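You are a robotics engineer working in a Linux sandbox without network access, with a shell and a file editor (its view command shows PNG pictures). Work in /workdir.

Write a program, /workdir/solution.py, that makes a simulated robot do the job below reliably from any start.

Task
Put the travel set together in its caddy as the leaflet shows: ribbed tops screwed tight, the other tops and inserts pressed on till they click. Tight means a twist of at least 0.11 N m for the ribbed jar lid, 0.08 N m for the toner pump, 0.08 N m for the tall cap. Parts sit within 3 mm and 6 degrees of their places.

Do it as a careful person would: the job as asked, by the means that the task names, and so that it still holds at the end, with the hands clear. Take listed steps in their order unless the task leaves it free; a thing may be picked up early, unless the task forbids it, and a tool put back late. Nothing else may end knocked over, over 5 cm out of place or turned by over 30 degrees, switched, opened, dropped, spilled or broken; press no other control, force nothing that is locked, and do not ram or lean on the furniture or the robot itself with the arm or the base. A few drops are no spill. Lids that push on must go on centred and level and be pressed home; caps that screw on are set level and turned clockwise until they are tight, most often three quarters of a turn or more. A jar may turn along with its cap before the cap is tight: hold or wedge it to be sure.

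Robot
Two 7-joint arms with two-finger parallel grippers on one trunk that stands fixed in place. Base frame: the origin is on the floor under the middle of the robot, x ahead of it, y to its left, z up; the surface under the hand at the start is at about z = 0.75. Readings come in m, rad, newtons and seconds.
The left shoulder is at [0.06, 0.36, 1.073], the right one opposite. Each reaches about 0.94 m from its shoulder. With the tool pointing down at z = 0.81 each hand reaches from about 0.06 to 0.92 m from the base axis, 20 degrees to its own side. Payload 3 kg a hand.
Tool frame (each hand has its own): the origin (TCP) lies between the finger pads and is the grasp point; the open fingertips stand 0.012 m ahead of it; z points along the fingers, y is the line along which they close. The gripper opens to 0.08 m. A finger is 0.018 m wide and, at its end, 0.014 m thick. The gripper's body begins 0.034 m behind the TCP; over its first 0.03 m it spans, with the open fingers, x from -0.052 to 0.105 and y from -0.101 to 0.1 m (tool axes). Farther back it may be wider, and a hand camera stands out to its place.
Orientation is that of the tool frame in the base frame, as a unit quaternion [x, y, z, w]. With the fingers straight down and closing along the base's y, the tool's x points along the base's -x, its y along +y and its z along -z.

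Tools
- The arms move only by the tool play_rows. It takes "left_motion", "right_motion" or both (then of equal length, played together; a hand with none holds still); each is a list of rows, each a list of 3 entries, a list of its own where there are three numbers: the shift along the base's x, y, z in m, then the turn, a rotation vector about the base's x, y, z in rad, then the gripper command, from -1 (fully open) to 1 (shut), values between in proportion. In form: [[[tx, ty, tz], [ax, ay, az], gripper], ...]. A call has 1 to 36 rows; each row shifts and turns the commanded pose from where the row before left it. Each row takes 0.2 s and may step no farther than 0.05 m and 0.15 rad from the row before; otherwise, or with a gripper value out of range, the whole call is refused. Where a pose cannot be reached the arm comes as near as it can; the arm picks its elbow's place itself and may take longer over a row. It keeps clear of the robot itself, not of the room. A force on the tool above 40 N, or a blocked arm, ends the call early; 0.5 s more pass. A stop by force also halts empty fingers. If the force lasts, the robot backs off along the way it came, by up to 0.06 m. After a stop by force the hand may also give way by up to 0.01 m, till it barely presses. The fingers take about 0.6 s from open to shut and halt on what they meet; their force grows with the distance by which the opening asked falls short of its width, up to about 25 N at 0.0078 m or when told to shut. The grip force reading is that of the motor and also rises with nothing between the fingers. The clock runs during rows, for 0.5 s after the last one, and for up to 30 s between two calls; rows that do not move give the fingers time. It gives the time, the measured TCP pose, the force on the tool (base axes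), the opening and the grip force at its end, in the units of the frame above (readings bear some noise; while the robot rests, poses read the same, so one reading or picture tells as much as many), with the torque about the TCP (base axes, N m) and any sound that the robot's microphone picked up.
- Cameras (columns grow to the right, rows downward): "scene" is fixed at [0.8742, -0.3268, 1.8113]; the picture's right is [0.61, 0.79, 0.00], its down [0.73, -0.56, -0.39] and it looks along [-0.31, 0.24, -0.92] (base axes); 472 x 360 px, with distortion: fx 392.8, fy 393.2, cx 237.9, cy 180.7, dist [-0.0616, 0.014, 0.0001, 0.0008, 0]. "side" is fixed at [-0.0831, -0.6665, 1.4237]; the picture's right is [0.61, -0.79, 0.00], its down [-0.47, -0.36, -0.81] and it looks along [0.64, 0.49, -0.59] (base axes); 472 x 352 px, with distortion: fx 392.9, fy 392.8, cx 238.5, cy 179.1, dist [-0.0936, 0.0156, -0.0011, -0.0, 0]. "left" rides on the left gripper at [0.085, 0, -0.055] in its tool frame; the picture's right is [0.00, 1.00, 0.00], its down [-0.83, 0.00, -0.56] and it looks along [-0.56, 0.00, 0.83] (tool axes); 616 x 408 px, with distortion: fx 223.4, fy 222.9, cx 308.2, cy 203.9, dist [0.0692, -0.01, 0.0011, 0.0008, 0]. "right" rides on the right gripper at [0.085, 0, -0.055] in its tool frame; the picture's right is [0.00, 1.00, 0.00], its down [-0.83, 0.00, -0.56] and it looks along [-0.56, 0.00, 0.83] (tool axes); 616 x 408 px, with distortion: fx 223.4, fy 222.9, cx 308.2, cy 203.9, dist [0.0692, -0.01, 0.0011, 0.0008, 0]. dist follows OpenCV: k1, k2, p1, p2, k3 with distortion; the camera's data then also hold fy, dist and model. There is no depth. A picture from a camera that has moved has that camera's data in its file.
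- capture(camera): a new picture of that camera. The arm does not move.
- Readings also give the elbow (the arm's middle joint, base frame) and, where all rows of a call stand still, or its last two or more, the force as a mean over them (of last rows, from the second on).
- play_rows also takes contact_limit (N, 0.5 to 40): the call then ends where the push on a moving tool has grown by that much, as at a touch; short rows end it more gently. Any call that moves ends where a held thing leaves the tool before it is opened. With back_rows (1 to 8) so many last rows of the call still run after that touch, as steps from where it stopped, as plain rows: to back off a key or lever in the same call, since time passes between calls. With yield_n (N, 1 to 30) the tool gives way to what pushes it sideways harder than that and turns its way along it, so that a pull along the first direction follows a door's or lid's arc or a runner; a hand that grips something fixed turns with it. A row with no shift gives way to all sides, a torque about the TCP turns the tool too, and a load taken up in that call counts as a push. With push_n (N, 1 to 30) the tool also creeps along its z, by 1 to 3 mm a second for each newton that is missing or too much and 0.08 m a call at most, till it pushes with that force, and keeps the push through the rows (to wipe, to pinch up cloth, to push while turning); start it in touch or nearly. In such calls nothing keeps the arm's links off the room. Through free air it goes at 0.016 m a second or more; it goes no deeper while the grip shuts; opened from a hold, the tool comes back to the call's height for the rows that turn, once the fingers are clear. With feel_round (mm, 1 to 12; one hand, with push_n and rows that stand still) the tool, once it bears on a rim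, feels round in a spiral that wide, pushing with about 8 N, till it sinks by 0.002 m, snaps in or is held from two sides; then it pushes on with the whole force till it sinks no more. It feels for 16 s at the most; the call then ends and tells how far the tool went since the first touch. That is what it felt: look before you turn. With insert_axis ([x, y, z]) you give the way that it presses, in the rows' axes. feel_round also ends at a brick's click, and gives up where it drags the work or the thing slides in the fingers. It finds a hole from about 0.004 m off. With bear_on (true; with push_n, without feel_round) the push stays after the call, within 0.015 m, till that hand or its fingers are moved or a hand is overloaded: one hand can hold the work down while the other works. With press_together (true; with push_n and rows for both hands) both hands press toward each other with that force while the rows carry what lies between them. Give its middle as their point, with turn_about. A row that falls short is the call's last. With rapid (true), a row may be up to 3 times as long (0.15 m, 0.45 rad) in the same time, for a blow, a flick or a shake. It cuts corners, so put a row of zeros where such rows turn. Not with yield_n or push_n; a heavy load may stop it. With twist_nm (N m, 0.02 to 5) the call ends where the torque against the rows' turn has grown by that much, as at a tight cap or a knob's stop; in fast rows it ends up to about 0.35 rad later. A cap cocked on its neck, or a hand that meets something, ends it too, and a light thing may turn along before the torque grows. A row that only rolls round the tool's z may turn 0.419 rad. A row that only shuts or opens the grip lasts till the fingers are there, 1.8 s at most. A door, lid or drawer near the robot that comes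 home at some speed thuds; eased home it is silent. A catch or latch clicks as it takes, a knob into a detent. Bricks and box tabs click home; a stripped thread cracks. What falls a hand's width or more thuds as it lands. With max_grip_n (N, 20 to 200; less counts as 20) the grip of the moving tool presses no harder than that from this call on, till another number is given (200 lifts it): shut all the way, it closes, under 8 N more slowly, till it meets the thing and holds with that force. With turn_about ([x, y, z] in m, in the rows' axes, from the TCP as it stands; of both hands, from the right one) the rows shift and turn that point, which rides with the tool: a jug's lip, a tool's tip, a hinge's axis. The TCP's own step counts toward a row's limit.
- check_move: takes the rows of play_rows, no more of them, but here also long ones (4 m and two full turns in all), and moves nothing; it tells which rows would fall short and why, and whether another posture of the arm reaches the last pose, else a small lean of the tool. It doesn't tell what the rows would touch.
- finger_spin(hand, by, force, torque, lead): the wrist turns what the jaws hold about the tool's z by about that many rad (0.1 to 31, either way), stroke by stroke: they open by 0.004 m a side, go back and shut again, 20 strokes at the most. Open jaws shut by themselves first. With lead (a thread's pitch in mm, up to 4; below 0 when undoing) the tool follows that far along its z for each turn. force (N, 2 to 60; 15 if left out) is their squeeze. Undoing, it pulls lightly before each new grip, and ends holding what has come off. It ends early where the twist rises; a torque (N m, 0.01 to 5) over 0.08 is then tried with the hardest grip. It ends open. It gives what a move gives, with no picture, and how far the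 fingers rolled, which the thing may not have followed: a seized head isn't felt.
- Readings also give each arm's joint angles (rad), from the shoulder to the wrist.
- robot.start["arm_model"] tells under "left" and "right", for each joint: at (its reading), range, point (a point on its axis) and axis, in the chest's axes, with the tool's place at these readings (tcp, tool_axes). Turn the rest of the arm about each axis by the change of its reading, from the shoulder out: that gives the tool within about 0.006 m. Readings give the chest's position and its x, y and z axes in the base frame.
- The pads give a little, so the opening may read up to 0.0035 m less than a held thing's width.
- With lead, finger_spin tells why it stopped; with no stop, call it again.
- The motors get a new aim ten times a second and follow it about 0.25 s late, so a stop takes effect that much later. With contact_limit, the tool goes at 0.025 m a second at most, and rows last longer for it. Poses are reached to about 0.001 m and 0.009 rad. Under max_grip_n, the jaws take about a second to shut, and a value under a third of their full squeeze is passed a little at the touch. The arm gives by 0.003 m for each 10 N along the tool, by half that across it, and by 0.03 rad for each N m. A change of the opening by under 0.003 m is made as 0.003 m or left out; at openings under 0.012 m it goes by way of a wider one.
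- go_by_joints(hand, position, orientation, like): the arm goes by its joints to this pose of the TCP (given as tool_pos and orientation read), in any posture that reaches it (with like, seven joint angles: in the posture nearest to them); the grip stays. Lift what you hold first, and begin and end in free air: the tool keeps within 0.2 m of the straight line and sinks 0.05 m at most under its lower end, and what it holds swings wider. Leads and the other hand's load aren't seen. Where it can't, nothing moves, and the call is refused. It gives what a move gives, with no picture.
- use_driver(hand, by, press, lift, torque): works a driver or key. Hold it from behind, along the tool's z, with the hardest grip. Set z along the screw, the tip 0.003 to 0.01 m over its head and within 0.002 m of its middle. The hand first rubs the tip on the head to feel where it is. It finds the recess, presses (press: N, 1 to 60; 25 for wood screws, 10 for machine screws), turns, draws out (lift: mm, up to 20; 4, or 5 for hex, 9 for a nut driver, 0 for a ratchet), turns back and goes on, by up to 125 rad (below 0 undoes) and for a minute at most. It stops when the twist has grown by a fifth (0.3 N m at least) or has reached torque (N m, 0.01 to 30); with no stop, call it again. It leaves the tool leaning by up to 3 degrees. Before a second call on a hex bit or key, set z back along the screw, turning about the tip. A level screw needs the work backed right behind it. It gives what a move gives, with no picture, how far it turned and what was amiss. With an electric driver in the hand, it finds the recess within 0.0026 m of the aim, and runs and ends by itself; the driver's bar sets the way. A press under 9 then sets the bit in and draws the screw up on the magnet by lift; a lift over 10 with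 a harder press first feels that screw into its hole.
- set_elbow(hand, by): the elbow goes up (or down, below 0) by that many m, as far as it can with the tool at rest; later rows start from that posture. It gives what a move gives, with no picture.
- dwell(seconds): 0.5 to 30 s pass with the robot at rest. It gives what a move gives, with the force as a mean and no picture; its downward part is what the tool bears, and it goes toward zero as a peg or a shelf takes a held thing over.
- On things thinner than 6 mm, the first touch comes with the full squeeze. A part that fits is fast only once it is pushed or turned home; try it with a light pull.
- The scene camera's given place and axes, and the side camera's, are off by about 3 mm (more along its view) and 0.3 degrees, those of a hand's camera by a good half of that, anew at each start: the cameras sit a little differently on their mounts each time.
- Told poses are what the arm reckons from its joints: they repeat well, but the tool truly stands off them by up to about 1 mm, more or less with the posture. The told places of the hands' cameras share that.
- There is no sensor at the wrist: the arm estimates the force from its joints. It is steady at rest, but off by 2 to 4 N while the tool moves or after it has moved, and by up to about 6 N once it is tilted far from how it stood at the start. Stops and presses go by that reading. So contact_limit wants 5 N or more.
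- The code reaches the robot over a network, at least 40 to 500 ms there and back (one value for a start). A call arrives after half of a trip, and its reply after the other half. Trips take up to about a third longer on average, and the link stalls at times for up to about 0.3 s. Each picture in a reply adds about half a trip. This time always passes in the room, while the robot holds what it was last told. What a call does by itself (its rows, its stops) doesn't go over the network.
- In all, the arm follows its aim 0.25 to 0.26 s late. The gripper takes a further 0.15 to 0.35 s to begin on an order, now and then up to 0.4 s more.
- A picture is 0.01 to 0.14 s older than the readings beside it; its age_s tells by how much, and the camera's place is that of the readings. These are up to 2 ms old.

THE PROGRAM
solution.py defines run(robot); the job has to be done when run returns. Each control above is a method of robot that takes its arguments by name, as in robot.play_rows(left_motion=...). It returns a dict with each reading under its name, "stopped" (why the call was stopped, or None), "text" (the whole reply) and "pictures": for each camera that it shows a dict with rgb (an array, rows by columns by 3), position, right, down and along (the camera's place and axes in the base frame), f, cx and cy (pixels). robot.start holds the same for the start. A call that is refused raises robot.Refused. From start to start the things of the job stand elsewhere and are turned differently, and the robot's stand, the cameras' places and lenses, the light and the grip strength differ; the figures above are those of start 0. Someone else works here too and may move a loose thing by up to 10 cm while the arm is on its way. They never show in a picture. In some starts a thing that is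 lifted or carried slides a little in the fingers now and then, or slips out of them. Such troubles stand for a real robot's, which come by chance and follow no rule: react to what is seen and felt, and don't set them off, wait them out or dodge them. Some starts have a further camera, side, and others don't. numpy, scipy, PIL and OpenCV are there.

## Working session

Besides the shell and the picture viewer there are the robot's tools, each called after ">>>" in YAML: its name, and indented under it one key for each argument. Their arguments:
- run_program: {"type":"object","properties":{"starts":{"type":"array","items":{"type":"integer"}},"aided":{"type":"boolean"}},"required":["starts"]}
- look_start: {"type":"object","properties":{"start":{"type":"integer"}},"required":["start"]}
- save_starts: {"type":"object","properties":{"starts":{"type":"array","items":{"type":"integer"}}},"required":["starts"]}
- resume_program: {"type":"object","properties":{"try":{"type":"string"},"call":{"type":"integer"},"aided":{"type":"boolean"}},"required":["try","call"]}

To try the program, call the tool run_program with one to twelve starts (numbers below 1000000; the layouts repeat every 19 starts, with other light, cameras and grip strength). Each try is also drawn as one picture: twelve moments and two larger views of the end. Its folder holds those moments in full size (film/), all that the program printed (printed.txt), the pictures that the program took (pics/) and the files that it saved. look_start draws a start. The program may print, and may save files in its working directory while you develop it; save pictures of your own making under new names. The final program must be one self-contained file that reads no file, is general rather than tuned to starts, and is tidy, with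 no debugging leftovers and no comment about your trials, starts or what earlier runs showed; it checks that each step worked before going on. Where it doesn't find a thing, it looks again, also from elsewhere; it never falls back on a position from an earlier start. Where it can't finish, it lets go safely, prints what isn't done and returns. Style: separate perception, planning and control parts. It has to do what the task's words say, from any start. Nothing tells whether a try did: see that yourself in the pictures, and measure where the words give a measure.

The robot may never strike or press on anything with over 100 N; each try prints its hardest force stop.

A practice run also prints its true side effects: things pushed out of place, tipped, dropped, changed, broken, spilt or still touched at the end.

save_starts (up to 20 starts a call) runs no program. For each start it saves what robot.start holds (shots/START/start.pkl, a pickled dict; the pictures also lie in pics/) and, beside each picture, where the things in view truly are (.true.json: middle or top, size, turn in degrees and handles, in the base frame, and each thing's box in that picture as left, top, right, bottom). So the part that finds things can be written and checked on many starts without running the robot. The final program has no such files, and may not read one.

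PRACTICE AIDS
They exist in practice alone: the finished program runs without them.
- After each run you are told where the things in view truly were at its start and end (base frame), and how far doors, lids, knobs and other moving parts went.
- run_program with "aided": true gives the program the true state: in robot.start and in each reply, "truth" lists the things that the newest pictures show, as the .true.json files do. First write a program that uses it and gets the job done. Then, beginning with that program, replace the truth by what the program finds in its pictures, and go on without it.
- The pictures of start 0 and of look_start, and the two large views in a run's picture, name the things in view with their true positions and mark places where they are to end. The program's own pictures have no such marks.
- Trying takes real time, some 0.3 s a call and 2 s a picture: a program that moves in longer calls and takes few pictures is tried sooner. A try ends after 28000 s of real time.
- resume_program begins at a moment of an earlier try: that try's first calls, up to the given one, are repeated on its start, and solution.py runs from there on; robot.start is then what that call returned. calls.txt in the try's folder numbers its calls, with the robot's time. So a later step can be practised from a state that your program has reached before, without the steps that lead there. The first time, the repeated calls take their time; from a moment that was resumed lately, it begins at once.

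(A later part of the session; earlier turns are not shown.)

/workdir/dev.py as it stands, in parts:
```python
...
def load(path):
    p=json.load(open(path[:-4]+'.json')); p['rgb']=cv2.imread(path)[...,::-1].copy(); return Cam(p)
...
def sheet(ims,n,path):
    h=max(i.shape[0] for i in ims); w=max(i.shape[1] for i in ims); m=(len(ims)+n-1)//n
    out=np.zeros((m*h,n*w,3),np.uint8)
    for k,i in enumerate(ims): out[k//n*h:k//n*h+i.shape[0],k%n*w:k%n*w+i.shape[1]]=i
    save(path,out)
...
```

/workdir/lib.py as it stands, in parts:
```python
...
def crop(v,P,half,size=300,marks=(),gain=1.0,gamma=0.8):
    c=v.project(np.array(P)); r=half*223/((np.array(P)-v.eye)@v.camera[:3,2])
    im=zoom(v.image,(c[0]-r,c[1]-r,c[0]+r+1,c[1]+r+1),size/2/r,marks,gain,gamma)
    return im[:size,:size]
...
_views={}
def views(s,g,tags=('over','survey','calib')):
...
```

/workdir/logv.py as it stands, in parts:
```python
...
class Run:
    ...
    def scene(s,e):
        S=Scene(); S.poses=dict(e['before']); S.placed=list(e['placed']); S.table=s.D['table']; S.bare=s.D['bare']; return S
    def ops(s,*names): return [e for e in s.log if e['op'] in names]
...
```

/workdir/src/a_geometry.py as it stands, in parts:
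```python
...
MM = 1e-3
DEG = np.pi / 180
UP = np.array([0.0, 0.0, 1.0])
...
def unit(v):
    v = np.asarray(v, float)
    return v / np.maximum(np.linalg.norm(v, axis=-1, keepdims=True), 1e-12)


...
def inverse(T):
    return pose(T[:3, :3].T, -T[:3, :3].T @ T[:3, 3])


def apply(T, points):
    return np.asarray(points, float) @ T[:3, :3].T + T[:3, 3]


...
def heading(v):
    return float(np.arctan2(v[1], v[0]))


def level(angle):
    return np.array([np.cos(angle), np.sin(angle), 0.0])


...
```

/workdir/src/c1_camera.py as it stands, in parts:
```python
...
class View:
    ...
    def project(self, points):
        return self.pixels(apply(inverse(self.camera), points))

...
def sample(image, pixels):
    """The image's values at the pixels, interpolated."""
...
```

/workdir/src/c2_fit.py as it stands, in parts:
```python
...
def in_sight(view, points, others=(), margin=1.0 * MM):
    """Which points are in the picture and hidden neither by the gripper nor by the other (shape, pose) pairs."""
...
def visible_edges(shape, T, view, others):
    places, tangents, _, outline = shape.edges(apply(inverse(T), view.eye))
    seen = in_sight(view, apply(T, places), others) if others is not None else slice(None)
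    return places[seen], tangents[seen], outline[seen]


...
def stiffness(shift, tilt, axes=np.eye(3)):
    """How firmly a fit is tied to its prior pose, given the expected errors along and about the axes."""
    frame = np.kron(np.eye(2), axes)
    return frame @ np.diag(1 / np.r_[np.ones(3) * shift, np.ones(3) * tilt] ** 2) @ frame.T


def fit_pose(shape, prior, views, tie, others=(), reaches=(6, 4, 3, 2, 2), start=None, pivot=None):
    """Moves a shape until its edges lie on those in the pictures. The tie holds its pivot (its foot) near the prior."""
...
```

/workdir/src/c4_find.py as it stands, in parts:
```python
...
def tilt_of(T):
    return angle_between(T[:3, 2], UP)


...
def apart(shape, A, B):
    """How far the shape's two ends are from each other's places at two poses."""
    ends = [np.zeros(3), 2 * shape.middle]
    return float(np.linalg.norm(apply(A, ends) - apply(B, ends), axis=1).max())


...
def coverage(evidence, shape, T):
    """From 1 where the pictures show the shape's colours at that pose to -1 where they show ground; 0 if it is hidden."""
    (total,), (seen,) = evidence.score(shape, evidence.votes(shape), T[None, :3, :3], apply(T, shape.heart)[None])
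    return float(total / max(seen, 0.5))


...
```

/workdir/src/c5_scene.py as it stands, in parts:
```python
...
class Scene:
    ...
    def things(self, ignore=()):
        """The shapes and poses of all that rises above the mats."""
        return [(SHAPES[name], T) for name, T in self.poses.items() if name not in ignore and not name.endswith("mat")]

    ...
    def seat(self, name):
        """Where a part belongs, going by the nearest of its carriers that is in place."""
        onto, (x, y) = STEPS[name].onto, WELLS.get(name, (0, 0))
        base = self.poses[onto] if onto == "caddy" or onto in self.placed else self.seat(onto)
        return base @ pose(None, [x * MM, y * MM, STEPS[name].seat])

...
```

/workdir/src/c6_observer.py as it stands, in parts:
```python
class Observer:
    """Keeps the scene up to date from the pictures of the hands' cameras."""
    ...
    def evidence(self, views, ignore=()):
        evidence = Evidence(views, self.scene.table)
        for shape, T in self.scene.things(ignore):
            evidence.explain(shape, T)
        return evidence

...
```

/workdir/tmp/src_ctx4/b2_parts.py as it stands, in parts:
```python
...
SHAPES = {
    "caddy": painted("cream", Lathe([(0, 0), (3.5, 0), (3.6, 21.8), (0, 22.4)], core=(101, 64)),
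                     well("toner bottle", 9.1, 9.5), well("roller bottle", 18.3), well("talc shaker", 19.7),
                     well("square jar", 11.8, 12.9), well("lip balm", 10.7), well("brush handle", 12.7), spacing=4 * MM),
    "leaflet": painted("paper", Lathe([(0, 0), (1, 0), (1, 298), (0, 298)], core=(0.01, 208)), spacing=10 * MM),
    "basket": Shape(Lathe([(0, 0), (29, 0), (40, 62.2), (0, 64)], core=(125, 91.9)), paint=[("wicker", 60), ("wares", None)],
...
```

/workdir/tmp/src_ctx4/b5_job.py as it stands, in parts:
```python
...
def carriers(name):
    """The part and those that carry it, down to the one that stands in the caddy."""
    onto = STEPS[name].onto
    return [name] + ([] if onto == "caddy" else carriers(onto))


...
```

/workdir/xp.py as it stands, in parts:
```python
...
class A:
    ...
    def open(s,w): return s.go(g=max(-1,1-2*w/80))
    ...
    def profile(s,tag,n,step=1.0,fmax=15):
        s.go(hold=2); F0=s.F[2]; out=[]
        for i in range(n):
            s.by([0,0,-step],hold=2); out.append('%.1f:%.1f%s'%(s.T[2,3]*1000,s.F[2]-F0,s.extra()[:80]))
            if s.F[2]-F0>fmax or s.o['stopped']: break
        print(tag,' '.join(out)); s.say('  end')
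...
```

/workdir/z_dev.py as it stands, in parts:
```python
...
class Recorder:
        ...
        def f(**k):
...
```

View /workdir/tmp/a.png

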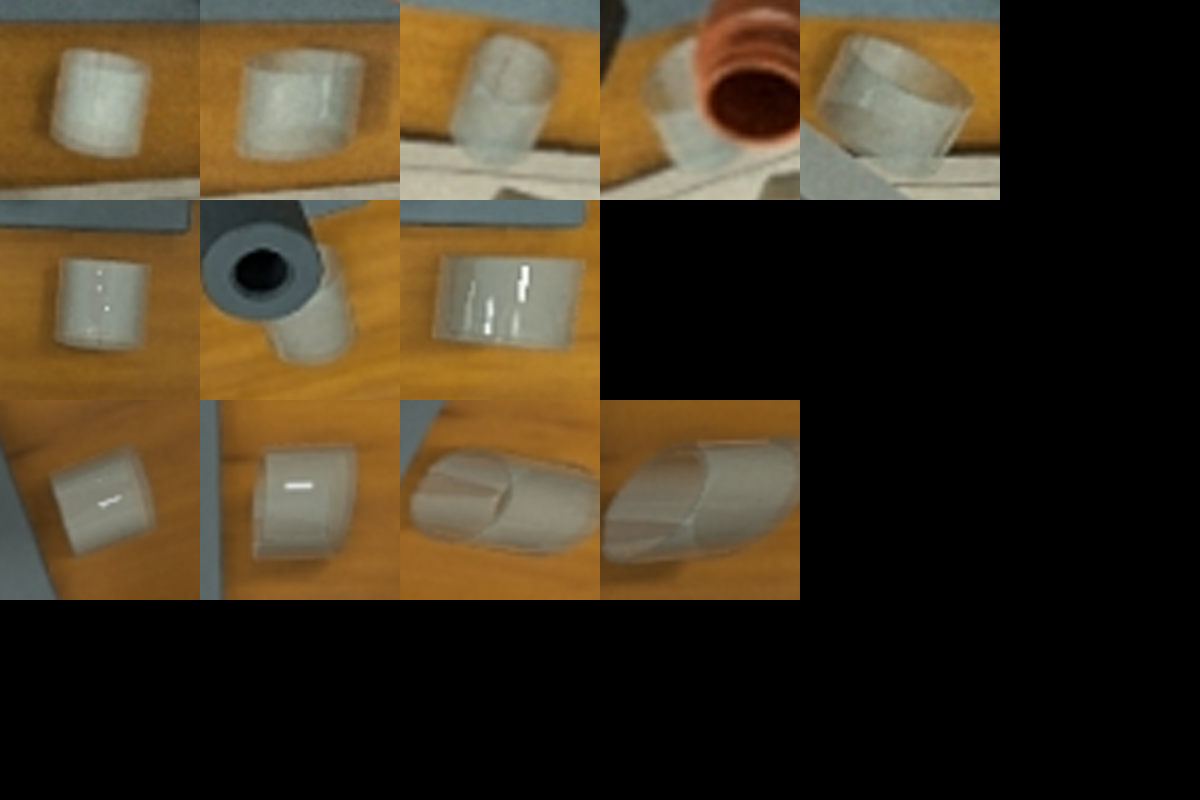

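```bash
cd /workdir && python logv.py 28 384 476 c | grep -v capture | cut -c1-200
```

```text
0 t0 survey []  (54s)
384 t885 confirm toner pump True: e=[1.8 2.  0.9] tilt 91/89 -> e=[-1.  -0.3  0. ] tilt 89/89
      385 t890 play r n4 d=[-23.1  16.9 -37.8] conta=8-> [520.1 200.  776.2] yaw -30 lean 34.7 F=[-1 -2 -1] Mz -0.24 w36.1 g0  
      386 t891 play r n1 d=[ 0.3 -0.2  0.7] -> [521.  199.3 777.5] yaw -30 lean 34.6 F=[-1 -2 -2] Mz -0.24 w36.1 g0  
      387 t892 play r n1 d=[-0.6  0.5 -0.6] -> [520.2 199.8 776.2] yaw -30 lean 34.6 F=[ 0 -2 -2] Mz -0.21 w36.1 g0  
      388 t894 play r n2 d=[0. 0. 0.] -> [520.3 199.8 776.5] yaw -30 lean 34.6 F=[ 0 -2 -1] Mz -0.22 w26.2 g25  
      389 t895 play r n2 d=[ 0.  0. 20.] -> [519.3 199.6 796.3] yaw -30 lean 34.5 F=[-2 -2  0] Mz -0.18 w26.2 g25  
389 t895 insert ['right', 'stand']  ERR Setback('the toner pump does not go in') (66s)
      390 t899 play r n18 d=[ 85.7  81.4 123.7] -> [605.5 281.2 920.9] yaw 15 lean 54.9 F=[-2  2 -2] Mz -0.22 w26.2 g25  
      392 t902 play r n4 d=[ 17.8 -67.8 -15.9] -> [623.7 214.2 904.5] yaw 15 lean 54.9 F=[ 1  1 -1] Mz -0.11 w26.2 g25  
393 t902 grip_seen toner pump d=[-1.4 -0.1  1.6] rot 1.2
393 t902 follow_socket toner pump True pump stand [-0.5 -0.6 -0.1] 
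      394 t904 play r n3 d=[ -1.6  -1.5 -14.6] -> [621.8 212.1 889.1] yaw 15 lean 54.4 F=[-1  2 -1] Mz -0.16 w26.2 g25  
      395 t905 play r n1 d=[0.3 0.6 0.8] -> [622.4 213.  890.6] yaw 15 lean 53.5 F=[-1  3 -2] Mz -0.34 w26.2 g25  
      396 t906 play r n1 d=[-0.3 -0.3 -0.7] -> [621.8 212.2 889.2] yaw 15 lean 53.8 F=[-1  3 -1] Mz -0.34 w26.2 g25  
      397 t914 play r n36 d=[  0.3   0.4 -53. ] conta=7-> [621.8 212.1 835.6] yaw 16 lean 53.8 F=[-2  3 -1] Mz -0.31 w26.2 g26  
      398 t916 play r n8 d=[  0.1   0.1 -11.8] conta=7-> [621.9 212.2 831.8] yaw 15 lean 53.7 F=[-2  3  1] Mz -0.15 w26.2 g25 stopped in row 6 (right hand): the force 
      399 t918 play r n5 d=[ 0.   0.  68.1] -> [622.1 212.6 899.3] yaw 15 lean 53.7 F=[-1  2 -3] Mz -0.24 w26.2 g25  
      400 t920 play r n4 d=[-18.3  67.6  20.6] -> [603.1 279.2 920.3] yaw 15 lean 53.8 F=[-1  2  0] Mz -0.06 w26.2 g25  
      402 t923 play r n4 d=[ 19.  -66.5 -15.4] -> [622.3 213.8 905.8] yaw 16 lean 54.1 F=[ 0  2 -1] Mz -0.14 w26.2 g25  
403 t923 grip_seen toner pump d=[0. 0. 0.] rot 0.0
403 t923 follow_socket toner pump True pump stand [-0.2 -0.1 -0.1] 
      404 t925 play r n3 d=[ -0.4  -1.2 -16. ] -> [621.8 212.9 889.2] yaw 15 lean 53.8 F=[ 1  2 -2] Mz -0.20 w26.2 g25  
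      405 t926 play r n1 d=[ 0.1 -0.3  0.6] -> [622.  212.5 888.9] yaw 15 lean 53.8 F=[ 0  2 -2] Mz -0.22 w26.2 g25  
      406 t927 play r n1 d=[-0.1  0.1  0.9] -> [622.3 212.2 890.4] yaw 15 lean 53.7 F=[ 1  2 -2] Mz -0.18 w26.2 g25  
      407 t935 play r n36 d=[ -0.3   0.3 -52.9] conta=7-> [622.2 212.6 837. ] yaw 15 lean 53.8 F=[ 0  1 -2] Mz -0.02 w26.2 g25  
      408 t938 play r n9 d=[ -0.1   0.1 -13.2] conta=7-> [621.8 212.7 832.1] yaw 15 lean 53.9 F=[ 1  2 -2] Mz 0.06 w26.2 g25 stopped in row 7 (right hand): the force 
      409 t940 play r n5 d=[ 0.   0.  67.7] -> [621.8 212.2 898.6] yaw 15 lean 53.9 F=[ 0  1 -3] Mz -0.15 w26.2 g25  
      410 t941 play r n4 d=[-18.2  67.9  21.2] -> [603.5 279.6 919.5] yaw 15 lean 53.6 F=[-1  1 -1] Mz -0.13 w26.2 g25  
      412 t944 play r n4 d=[ 18.4 -67.  -14.7] -> [622.3 213.7 906.6] yaw 16 lean 53.7 F=[-1  1 -1] Mz -0.12 w26.2 g25  
413 t944 grip_seen toner pump d=[0. 0. 0.] rot 0.0
413 t944 follow_socket toner pump True pump stand [0.2 0.1 0. ] 
      414 t946 play r n3 d=[ -0.2  -1.1 -16.8] -> [621.9 212.1 889.4] yaw 15 lean 54.2 F=[ 0  2 -2] Mz -0.22 w26.2 g25  
      415 t947 play r n1 d=[0.2 0.5 0.4] -> [622.2 213.3 889.9] yaw 16 lean 53.7 F=[ 0  2 -3] Mz -0.25 w26.2 g25  
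      416 t948 play r n1 d=[-0.1 -0.7 -0.1] -> [621.7 212.3 889.6] yaw 16 lean 53.7 F=[-1  2 -3] Mz -0.27 w26.2 g25  
      417 t956 play r n36 d=[  0.3   0.3 -53.4] conta=7-> [622.2 212.  835.2] yaw 15 lean 53.8 F=[-1  2 -1] Mz -0.20 w26.2 g25  
      418 t959 play r n8 d=[  0.1   0.1 -11.9] conta=7-> [622.  212.  831.9] yaw 15 lean 53.9 F=[-1  2  0] Mz -0.18 w26.2 g25 stopped in row 7 (right hand): the force 
      419 t960 play r n5 d=[ 0.   0.  67.9] -> [622.5 211.1 899.5] yaw 15 lean 53.9 F=[ 0  2 -3] Mz -0.11 w26.2 g25  
419 t960 insert ['right', 'stand']  (20s)
      420 t962 play r n4 d=[-18.7  69.1  20.3] -> [603.5 279.8 920.2] yaw 15 lean 53.9 F=[ 0  0 -3] Mz -0.07 w26.2 g25  
      422 t965 play r n4 d=[ 18.6 -67.2 -15.4] -> [621.8 213.8 904.4] yaw 16 lean 53.7 F=[-1  2 -3] Mz -0.09 w26.2 g25  
423 t965 grip_seen toner pump d=[0. 0. 0.] rot 0.0
423 t965 follow_socket toner pump True pump stand [-0.2 -0.1  0.2] 
      424 t967 play r n3 d=[  0.1  -1.2 -14.4] -> [622.4 212.3 889.8] yaw 16 lean 53.7 F=[-1  2 -2] Mz -0.04 w26.2 g25  
      425 t968 play r n1 d=[-0.5  0.3  0.2] -> [621.2 213.  890.3] yaw 15 lean 53.7 F=[-1  2 -1] Mz -0.18 w26.2 g25  
      426 t970 play r n1 d=[ 0.7 -0.4 -0.3] -> [621.8 212.6 890. ] yaw 15 lean 53.9 F=[ 0  1 -1] Mz -0.14 w26.2 g25  
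      427 t978 play r n36 d=[  0.1  -0.  -53.6] conta=7-> [622.2 212.6 836.2] yaw 15 lean 54.0 F=[0 1 0] Mz -0.13 w26.2 g25  
      428 t980 play r n8 d=[  0.   -0.  -11.9] conta=7-> [622.4 212.6 826.8] yaw 15 lean 54.2 F=[-2  0  2] Mz 0.01 w26.2 g25  
      429 t982 play r n2 d=[0. 0. 0.] -> [622.2 212.4 823.9] yaw 15 lean 54.2 F=[-2  1 -2] Mz -0.12 w36.1 g0  
      430 t983 play r n2 d=[-36.1  -9.6  26.9] -> [586.5 203.4 850.4] yaw 15 lean 54.1 F=[-1  3 -2] Mz -0.16 w36.1 g0  
430 t983 next_move toner pump -> toner pump left lean 0 w27 seat cpu 0
      431 t985 play r n3 d=[ 0.   0.  89.6] -> [586.3 202.6 940.8] yaw 15 lean 54.1 F=[0 0 0] Mz -0.05 w36.1 g0  
      432 t989 go_b r n0 d= -> [ 420.2 -619.6 1100.2] yaw -40 lean 0.2 F=[-1  0 -1] Mz 0.06 w36.1 g0  
      433 t990 play r n1 d=[-0.2 -0.4 -0.2] -> [ 419.5 -620.5 1100.2] yaw -40 lean 0.4 F=[0 1 0] Mz 0.09 w36.1 g0  
      434 t996 play l n20 d=[ 236.6 -458.  -201.8] -> [657.1 162.2 898.6] yaw -62 lean 0.1 F=[-1  0  1] Mz -0.22 w43.7 g0  
      436 t998 play l n4 d=[-28.   52.3 -15.2] -> [628.6 214.7 883.5] yaw -62 lean 0.1 F=[0 0 1] Mz -0.02 w43.7 g0  
437 t998 confirm toner pump True: e=[-0.9 -0.5  0.4] tilt 0/0 -> e=[ 0.4 -0.4  0.6] tilt 1/0
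      438 t1002 play l n4 d=[  1.7   0.5 -45.9] conta=8-> [630.5 215.2 838.2] yaw -62 lean 1.1 F=[-1  0  2] Mz -0.07 w43.7 g0  
      439 t1004 play l n1 d=[-0.2  0.  -0.6] -> [630.2 215.2 837. ] yaw -62 lean 1.1 F=[-1  0  2] Mz -0.07 w43.7 g0  
      440 t1005 play l n1 d=[0.1 0.  0.6] -> [630.1 215.  838.2] yaw -62 lean 1.1 F=[-1  0  1] Mz -0.18 w43.7 g0  
      441 t1007 play l n2 d=[0. 0. 0.] -> [630.  215.  838.1] yaw -62 lean 1.1 F=[-1  1  1] Mz -0.17 w25.8 g25  
      442 t1009 play l n5 d=[ 0.  0. 70.] -> [629.8 215.4 907.7] yaw -62 lean 1.1 F=[-1 -1  0] Mz -0.16 w25.8 g25  
442 t1009 insert ['left', 'seat']  (20s)
      443 t1012 play l n13 d=[ -47.1 -367.5   45.2] -> [ 582.8 -153.1  953.3] yaw -124 lean 0.1 F=[-1  0  1] Mz -0.26 w25.8 g25  
      445 t1015 play l n4 d=[ 33.1  51.3 -15.4] -> [ 616.5 -101.6  937.8] yaw -124 lean 0.3 F=[0 0 1] Mz -0.03 w25.8 g25  
446 t1015 grip_seen toner pump d=[0. 0. 0.] rot 0.0
446 t1015 follow_socket toner pump True caddy [0.5 0.3 0.2] e=[ 0.9  0.6 -0.3] tilt  toner bottle [ 0.4  0.4 -0. ] e=[0.4 0.3 0. ] tilt 0/0
      447 t1017 play l n3 d=[ -0.2  -0.2 -14.9] -> [ 616.5 -101.7  923.1] yaw -124 lean 0.3 F=[-2  0  1] Mz -0.14 w25.8 g25  
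      448 t1025 play l n36 d=[ -0.2  -0.1 -53.9] conta=7-> [ 616.1 -102.2  869. ] yaw -124 lean 0.3 F=[-1  1  2] Mz -0.12 w25.8 g25  
      449 t1029 play l n13 d=[ -0.1  -0.  -19.4] conta=7-> [ 616.9 -102.3  852.4] yaw -124 lean 0.4 F=[-2  2  6] Mz -0.11 w25.8 g25  
449 t1029 screw_on ['left', 'toner pump']  (56s)
      450 t1032 play l n14 d=[-0.8  0.3  0. ] push_=5 twist=0.2-> [ 615.8 -101.9  851.4] yaw 132 lean 0.7 F=[0 0 4] Mz -0.10 w25.8 g25  
      451 t1034 play l n2 d=[0. 0. 0.] -> [ 615.  -101.3  849.3] yaw 132 lean 0.7 F=[0 0 1] Mz -0.05 w35.7 g0  
      452 t1042 play l n36 d=[2.3 1.2 0. ] -> [ 617.6 -101.2  849. ] yaw 54 lean 0.8 F=[-1  1  0] Mz -0.09 w35.7 g0  
      453 t1044 play l n1 d=[-0.3  0.   0. ] -> [ 617.6 -101.1  849.3] yaw 61 lean 0.5 F=[-1  1  0] Mz -0.16 w35.7 g0  
      454 t1045 play l n1 d=[-0.7 -1.  -0.5] -> [ 616.9 -101.6  849.2] yaw 61 lean 0.1 F=[-1  1  2] Mz -0.19 w35.7 g0  
      455 t1046 play l n1 d=[-0.  -0.5 -0.4] -> [ 616.9 -101.7  847.9] yaw 61 lean 0.1 F=[-1  0  1] Mz -0.15 w35.7 g0  
      456 t1048 play l n2 d=[0. 0. 0.] -> [ 616.8 -101.8  848.1] yaw 61 lean 0.1 F=[-1  0  1] Mz -0.15 w26.2 g25  
      457 t1056 play l n36 d=[-0.1 -0.2  0. ] push_=5 twist=0.2-> [ 617.  -102.8  845.5] yaw 139 lean 0.4 F=[-1  1  4] Mz -0.13 w26.2 g25  
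      458 t1058 play l n1 d=[-0.  0.  0.] push_=5 twist=0.2-> [ 616.9 -102.6  845.5] yaw 131 lean 0.3 F=[-2  1  4] Mz -0.11 w26.2 g25  
      459 t1059 play l n1 d=[0.  0.  1.7] -> [ 616.8 -102.6  845.5] yaw 132 lean 0.3 F=[-1  1  3] Mz -0.12 w26.2 g25  
      460 t1060 play l n2 d=[0. 0. 0.] -> [ 616.3 -102.3  844.7] yaw 132 lean 0.3 F=[-1  0  1] Mz -0.15 w36.1 g0  
      461 t1067 play l n30 d=[1.  0.7 0. ] -> [ 618.3 -101.2  845. ] yaw 7 lean 0.5 F=[0 0 2] Mz -0.10 w36.1 g0  
      462 t1068 play l n1 d=[-1.3 -1.   1.4] -> [ 616.6 -102.1  846.2] yaw 7 lean 0.4 F=[0 1 2] Mz -0.17 w36.1 g0  
      463 t1070 play l n1 d=[ 0.4 -0.1  0.2] -> [ 616.7 -102.1  846.1] yaw 7 lean 0.3 F=[-1  1  2] Mz -0.19 w36.1 g0  
      464 t1071 play l n2 d=[0. 0. 0.] -> [ 616.7 -102.1  846.2] yaw 7 lean 0.3 F=[-1  1  1] Mz -0.19 w25.8 g25  
      465 t1076 play l n14 d=[-0.2 -0.5  0. ] push_=5 twist=0.2-> [ 617.  -102.4  845.3] yaw -98 lean 0.4 F=[-1  2  4] Mz -0.15 w25.8 g25  
      466 t1080 play l n15 d=[-0.5  0.1  0. ] push_=10 twist=0.2-> [ 617.2 -102.7  844.8] yaw -141 lean 0.0 F=[-1  2  2] Mz -0.09 w25.8 g25 stopped in row 12 (left hand): the torqu 
      467 t1082 play l n15 d=[0. 0. 0.] push_=10 twist=0.2-> [ 617.5 -102.7  844.9] yaw -150 lean 0.1 F=[-2  0  2] Mz -0.10 w25.8 g25 stopped in row 3 (left hand): the torque 
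      468 t1084 play l n2 d=[0. 0. 0.] -> [ 617.5 -102.7  844.9] yaw -150 lean 0.1 F=[-1  0  1] Mz -0.11 w35.7 g0  
      469 t1085 play l n2 d=[ 0.  -0.1 46. ] -> [ 617.7 -102.9  889.7] yaw -150 lean 0.3 F=[-1  1  0] Mz -0.23 w35.7 g0  
469 t1085 check_seated ['left', 'toner pump'] False (9s)
470 t1085 follow_socket toner pump True caddy [ 0.1 -0.3  0.3] e=[ 1.   0.3 -0. ] tilt  toner bottle [ 0.5 -0.7  0.4] e=[-0.2 -0.4  0.4] tilt 
470 t1085 seen_seated toner pump none
      471 t1088 play l n4 d=[-53.  -29.3  15. ] -> [ 565.3 -131.4  905.1] yaw -150 lean 0.2 F=[0 0 0] Mz -0.22 w35.7 g0  
      473 t1090 play l n4 d=[ 52.4  28.5 -15.4] -> [ 616.6 -104.3  889.6] yaw -150 lean 0.1 F=[0 1 1] Mz -0.12 w35.7 g0  
473 t1090 follow_socket toner pump True caddy [ 0.   0.2 -0. ] e=[ 1.1  0.5 -0. ] tilt  toner bottle [0.7 0.5 0.3] e=[0.5 0.1 0.7] tilt 0/0
473 t1090 seen_seated toner pump none
      474 t1092 play l n4 d=[-51.2 -27.4  15.1] -> [ 565.8 -131.3  904.9] yaw -150 lean 0.6 F=[-1  1  0] Mz -0.12 w35.7 g0  
      476 t1094 play l n4 d=[ 51.9  28.4 -15.2] -> [ 618.  -103.3  889.6] yaw -150 lean 0.2 F=[0 0 2] Mz -0.13 w35.7 g0  
476 t1094 search ['toner pump']  (63s)
```

```bash
cd /workdir && cp -r src tmp/src_ctx5
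cat > t.py <<'EOF'
from logv import *
def end_shades(shape, T, views, others):
    ring = np.array([level(a) for a in np.arange(12) * np.pi / 6])
    bore=shape.solids[0].profile[1,0]
    out=[[],[]]
    for view in views:
        sight = unit(apply(inverse(T), view.eye) - shape.middle)
        if abs(sight[2])<0.3: continue
        end=int(sight[2]>0)
        disc = apply(T, np.vstack([0.25 * bore * ring, 0.55 * bore * ring]) + end*shape.height*UP)
        wall = apply(T, [shape.radius * level(heading(sight) + a) + z * shape.height * UP for a in np.linspace(-0.6, 0.6, 7) for z in (0.35, 0.5, 0.65)])
        rim = apply(T, (bore+shape.radius)/2*ring + end*shape.height*UP)
        if in_sight(view, np.vstack([disc,wall]), others).mean()>0.9:
            b=[np.median(sample(view.tones, view.project(p))[:,2]) for p in (disc,wall,rim)]
            out[end].append('%.2f/%.2f(%.1f,%.2f)'%(b[0]-b[1],b[0]-b[2],abs(sight[2]),np.linalg.norm(view.eye-T[:3,3])))
    return out
if __name__=='__main__':
    R=Run(28)
    for e in R.ops('confirm'):
        n=e['args'][0]
        if n in('balm cap','jar lid'): print(n,end_shades(SHAPES[n],e['after'][n],[R.view(v) for v in e['args'][1]],[]))
    import lib
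    for st in STARTS:
        D=pickle.load(open(f'tmp/det{st}.pkl','rb')); V=views(st,globals(),('survey',))
        for n in ('balm cap','narrow cover','wide cover','talc cap','tall cap','pump button'):
            T=D[n][0]
            if tilt_of(T)>45*DEG or st in (0,3,9): print(st,n,'tilt %.0f'%(tilt_of(T)/DEG),end_shades(SHAPES[n],T,V,[(SHAPES[m],D[m][0]) for m in D if m!=n and 'mat' not in m]))
        lib._views.clear()
EOF
python t.py | cut -c1-220
```

```text
balm cap [[], []]
balm cap [[], ['-0.55/0.10(0.3,0.17)', '-0.54/0.23(0.4,0.14)']]
balm cap [[], []]
balm cap [[], []]
balm cap [[], []]
balm cap [['-1.05/-0.43(0.6,0.13)'], []]
balm cap [[], []]
balm cap [['-1.45/-0.80(0.4,0.14)'], []]
balm cap [[], []]
balm cap [['-1.43/-0.77(0.4,0.14)'], []]
balm cap [[], []]
balm cap [['-1.42/-0.74(0.4,0.14)'], []]
jar lid [[], ['0.25/0.05(1.0,0.14)', '0.32/-0.20(0.8,0.15)']]
0 balm cap tilt 87 [['-1.50/-0.60(0.7,0.35)', '-1.36/-0.56(0.7,0.35)'], []]
0 narrow cover tilt 0 [[], ['0.38/0.08(0.6,0.39)']]
0 wide cover tilt 16 [[], ['0.27/0.16(0.9,0.26)', '0.22/0.17(0.8,0.27)', '0.16/0.14(0.5,0.36)', '0.14/0.20(0.4,0.35)']]
0 talc cap tilt 0 [[], ['0.91/0.08(0.8,0.28)', '0.85/0.10(0.9,0.26)', '0.57/0.03(0.9,0.29)', '0.85/0.07(0.8,0.30)']]
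0 tall cap tilt 16 [[], ['0.99/0.23(0.9,0.30)', '0.55/0.33(0.4,0.35)', '0.73/0.33(0.9,0.24)', '0.76/0.24(1.0,0.27)']]
0 pump button tilt 0 [[], ['0.59/0.11(1.0,0.24)', '1.46/0.45(0.8,0.29)']]
3 balm cap tilt 0 [[], ['0.75/0.07(0.9,0.25)', '0.74/0.02(0.9,0.26)', '0.77/0.09(0.7,0.35)', '0.73/0.03(0.7,0.34)']]
3 narrow cover tilt 91 [['-0.11/0.26(0.3,0.30)', '0.01/0.14(0.7,0.32)'], []]
3 wide cover tilt 12 [[], ['0.19/0.24(1.0,0.24)', '0.29/0.25(0.8,0.29)', '0.10/0.32(0.5,0.33)']]
3 talc cap tilt 0 [[], ['0.95/0.04(0.8,0.28)', '0.80/0.08(0.9,0.26)', '0.57/0.03(0.9,0.28)', '0.81/0.04(0.8,0.29)']]
3 tall cap tilt 0 [[], ['0.72/0.20(0.9,0.26)', '0.52/0.25(0.9,0.26)']]
3 pump button tilt 0 [[], ['0.80/0.20(0.9,0.25)', '0.73/0.01(0.8,0.30)', '1.44/0.36(0.8,0.28)']]
5 wide cover tilt 63 [[], []]
9 balm cap tilt 0 [[], ['0.45/-0.03(1.0,0.24)', '0.63/-0.01(0.9,0.28)', '0.55/0.05(0.7,0.36)', '0.71/0.08(0.7,0.33)']]
9 narrow cover tilt 17 [[], ['0.36/0.17(0.9,0.24)', '0.32/0.14(0.7,0.32)']]
9 wide cover tilt 0 [[], ['0.50/0.17(0.9,0.27)', '0.33/0.13(1.0,0.26)', '0.34/0.12(0.7,0.33)', '0.35/0.15(0.7,0.34)']]
9 talc cap tilt 0 [[], ['0.89/0.04(0.8,0.29)', '0.71/0.07(0.9,0.27)', '0.70/0.08(0.9,0.27)', '0.79/0.05(0.8,0.28)']]
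9 tall cap tilt 0 [[], ['0.83/0.20(0.7,0.32)', '0.23/0.10(1.0,0.24)', '0.56/0.20(0.8,0.30)']]
9 pump button tilt 0 [[], ['1.40/0.35(0.8,0.28)', '0.65/0.08(1.0,0.25)', '1.08/0.34(0.8,0.29)', '0.96/0.06(0.8,0.31)']]
11 balm cap tilt 87 [['-1.56/-0.76(0.7,0.37)', '-1.29/-0.34(0.7,0.34)'], []]
16 balm cap tilt 85 [[], []]
17 balm cap tilt 87 [['-1.43/-0.52(0.7,0.35)', '-1.38/-0.76(0.7,0.35)'], []]
25 narrow cover tilt 89 [[], []]
27 narrow cover tilt 89 [['-0.08/0.18(0.7,0.36)', '-0.09/0.21(0.7,0.33)'], []]
```

```bash
cd /workdir && cat > t.py <<'EOF'
from logv import *
R=Run(28); ims=[]
for e in R.ops('seen_seated'):
    n=e['args'][0]; V=[R.view(v) for v in e['args'][1]]; S=R.scene(e); O=Observer(S); shape,seat=SHAPES[n],S.seat(n)
    fit=fit_pose(shape, seat, V, stiffness(2 * MM, [0.05, 0.05, 0.1]), S.things((n,)), O.CLOSE)
    print(n,'sup %.2f n %d'%(fit.support,fit.points),'apart %.1f'%(apart(shape,fit.pose,seat)*1000),'cov %.2f %.2f'%(coverage(O.evidence(V,(n,*carriers(n))),shape,fit.pose),coverage(O.evidence(V,(n,)),shape,fit.pose)))
    v=V[-1]; P=visible_edges(shape,fit.pose,v,S.things((n,)))[0]
    ims.append(crop(v,apply(seat,[0,0,shape.height]),0.04,400,[(v.project(apply(fit.pose,P)),(255,0,0))]))
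sheet(ims,4,'tmp/a.png')
EOF
python t.py | cut -c1-220
```

```text
lip balm sup 0.71 n 72 apart 0.7 cov 0.48 0.48
square jar sup 0.84 n 170 apart 0.9 cov 0.59 0.59
cream refill sup 0.91 n 48 apart 0.9 cov 0.07 -0.41
jar lid sup 0.70 n 105 apart 0.7 cov 0.38 0.26
toner bottle sup 0.78 n 140 apart 0.7 cov 0.66 0.66
toner pump sup 0.72 n 107 apart 1.0 cov -0.07 -0.05
toner pump sup 0.70 n 215 apart 1.2 cov -0.04 -0.03
```

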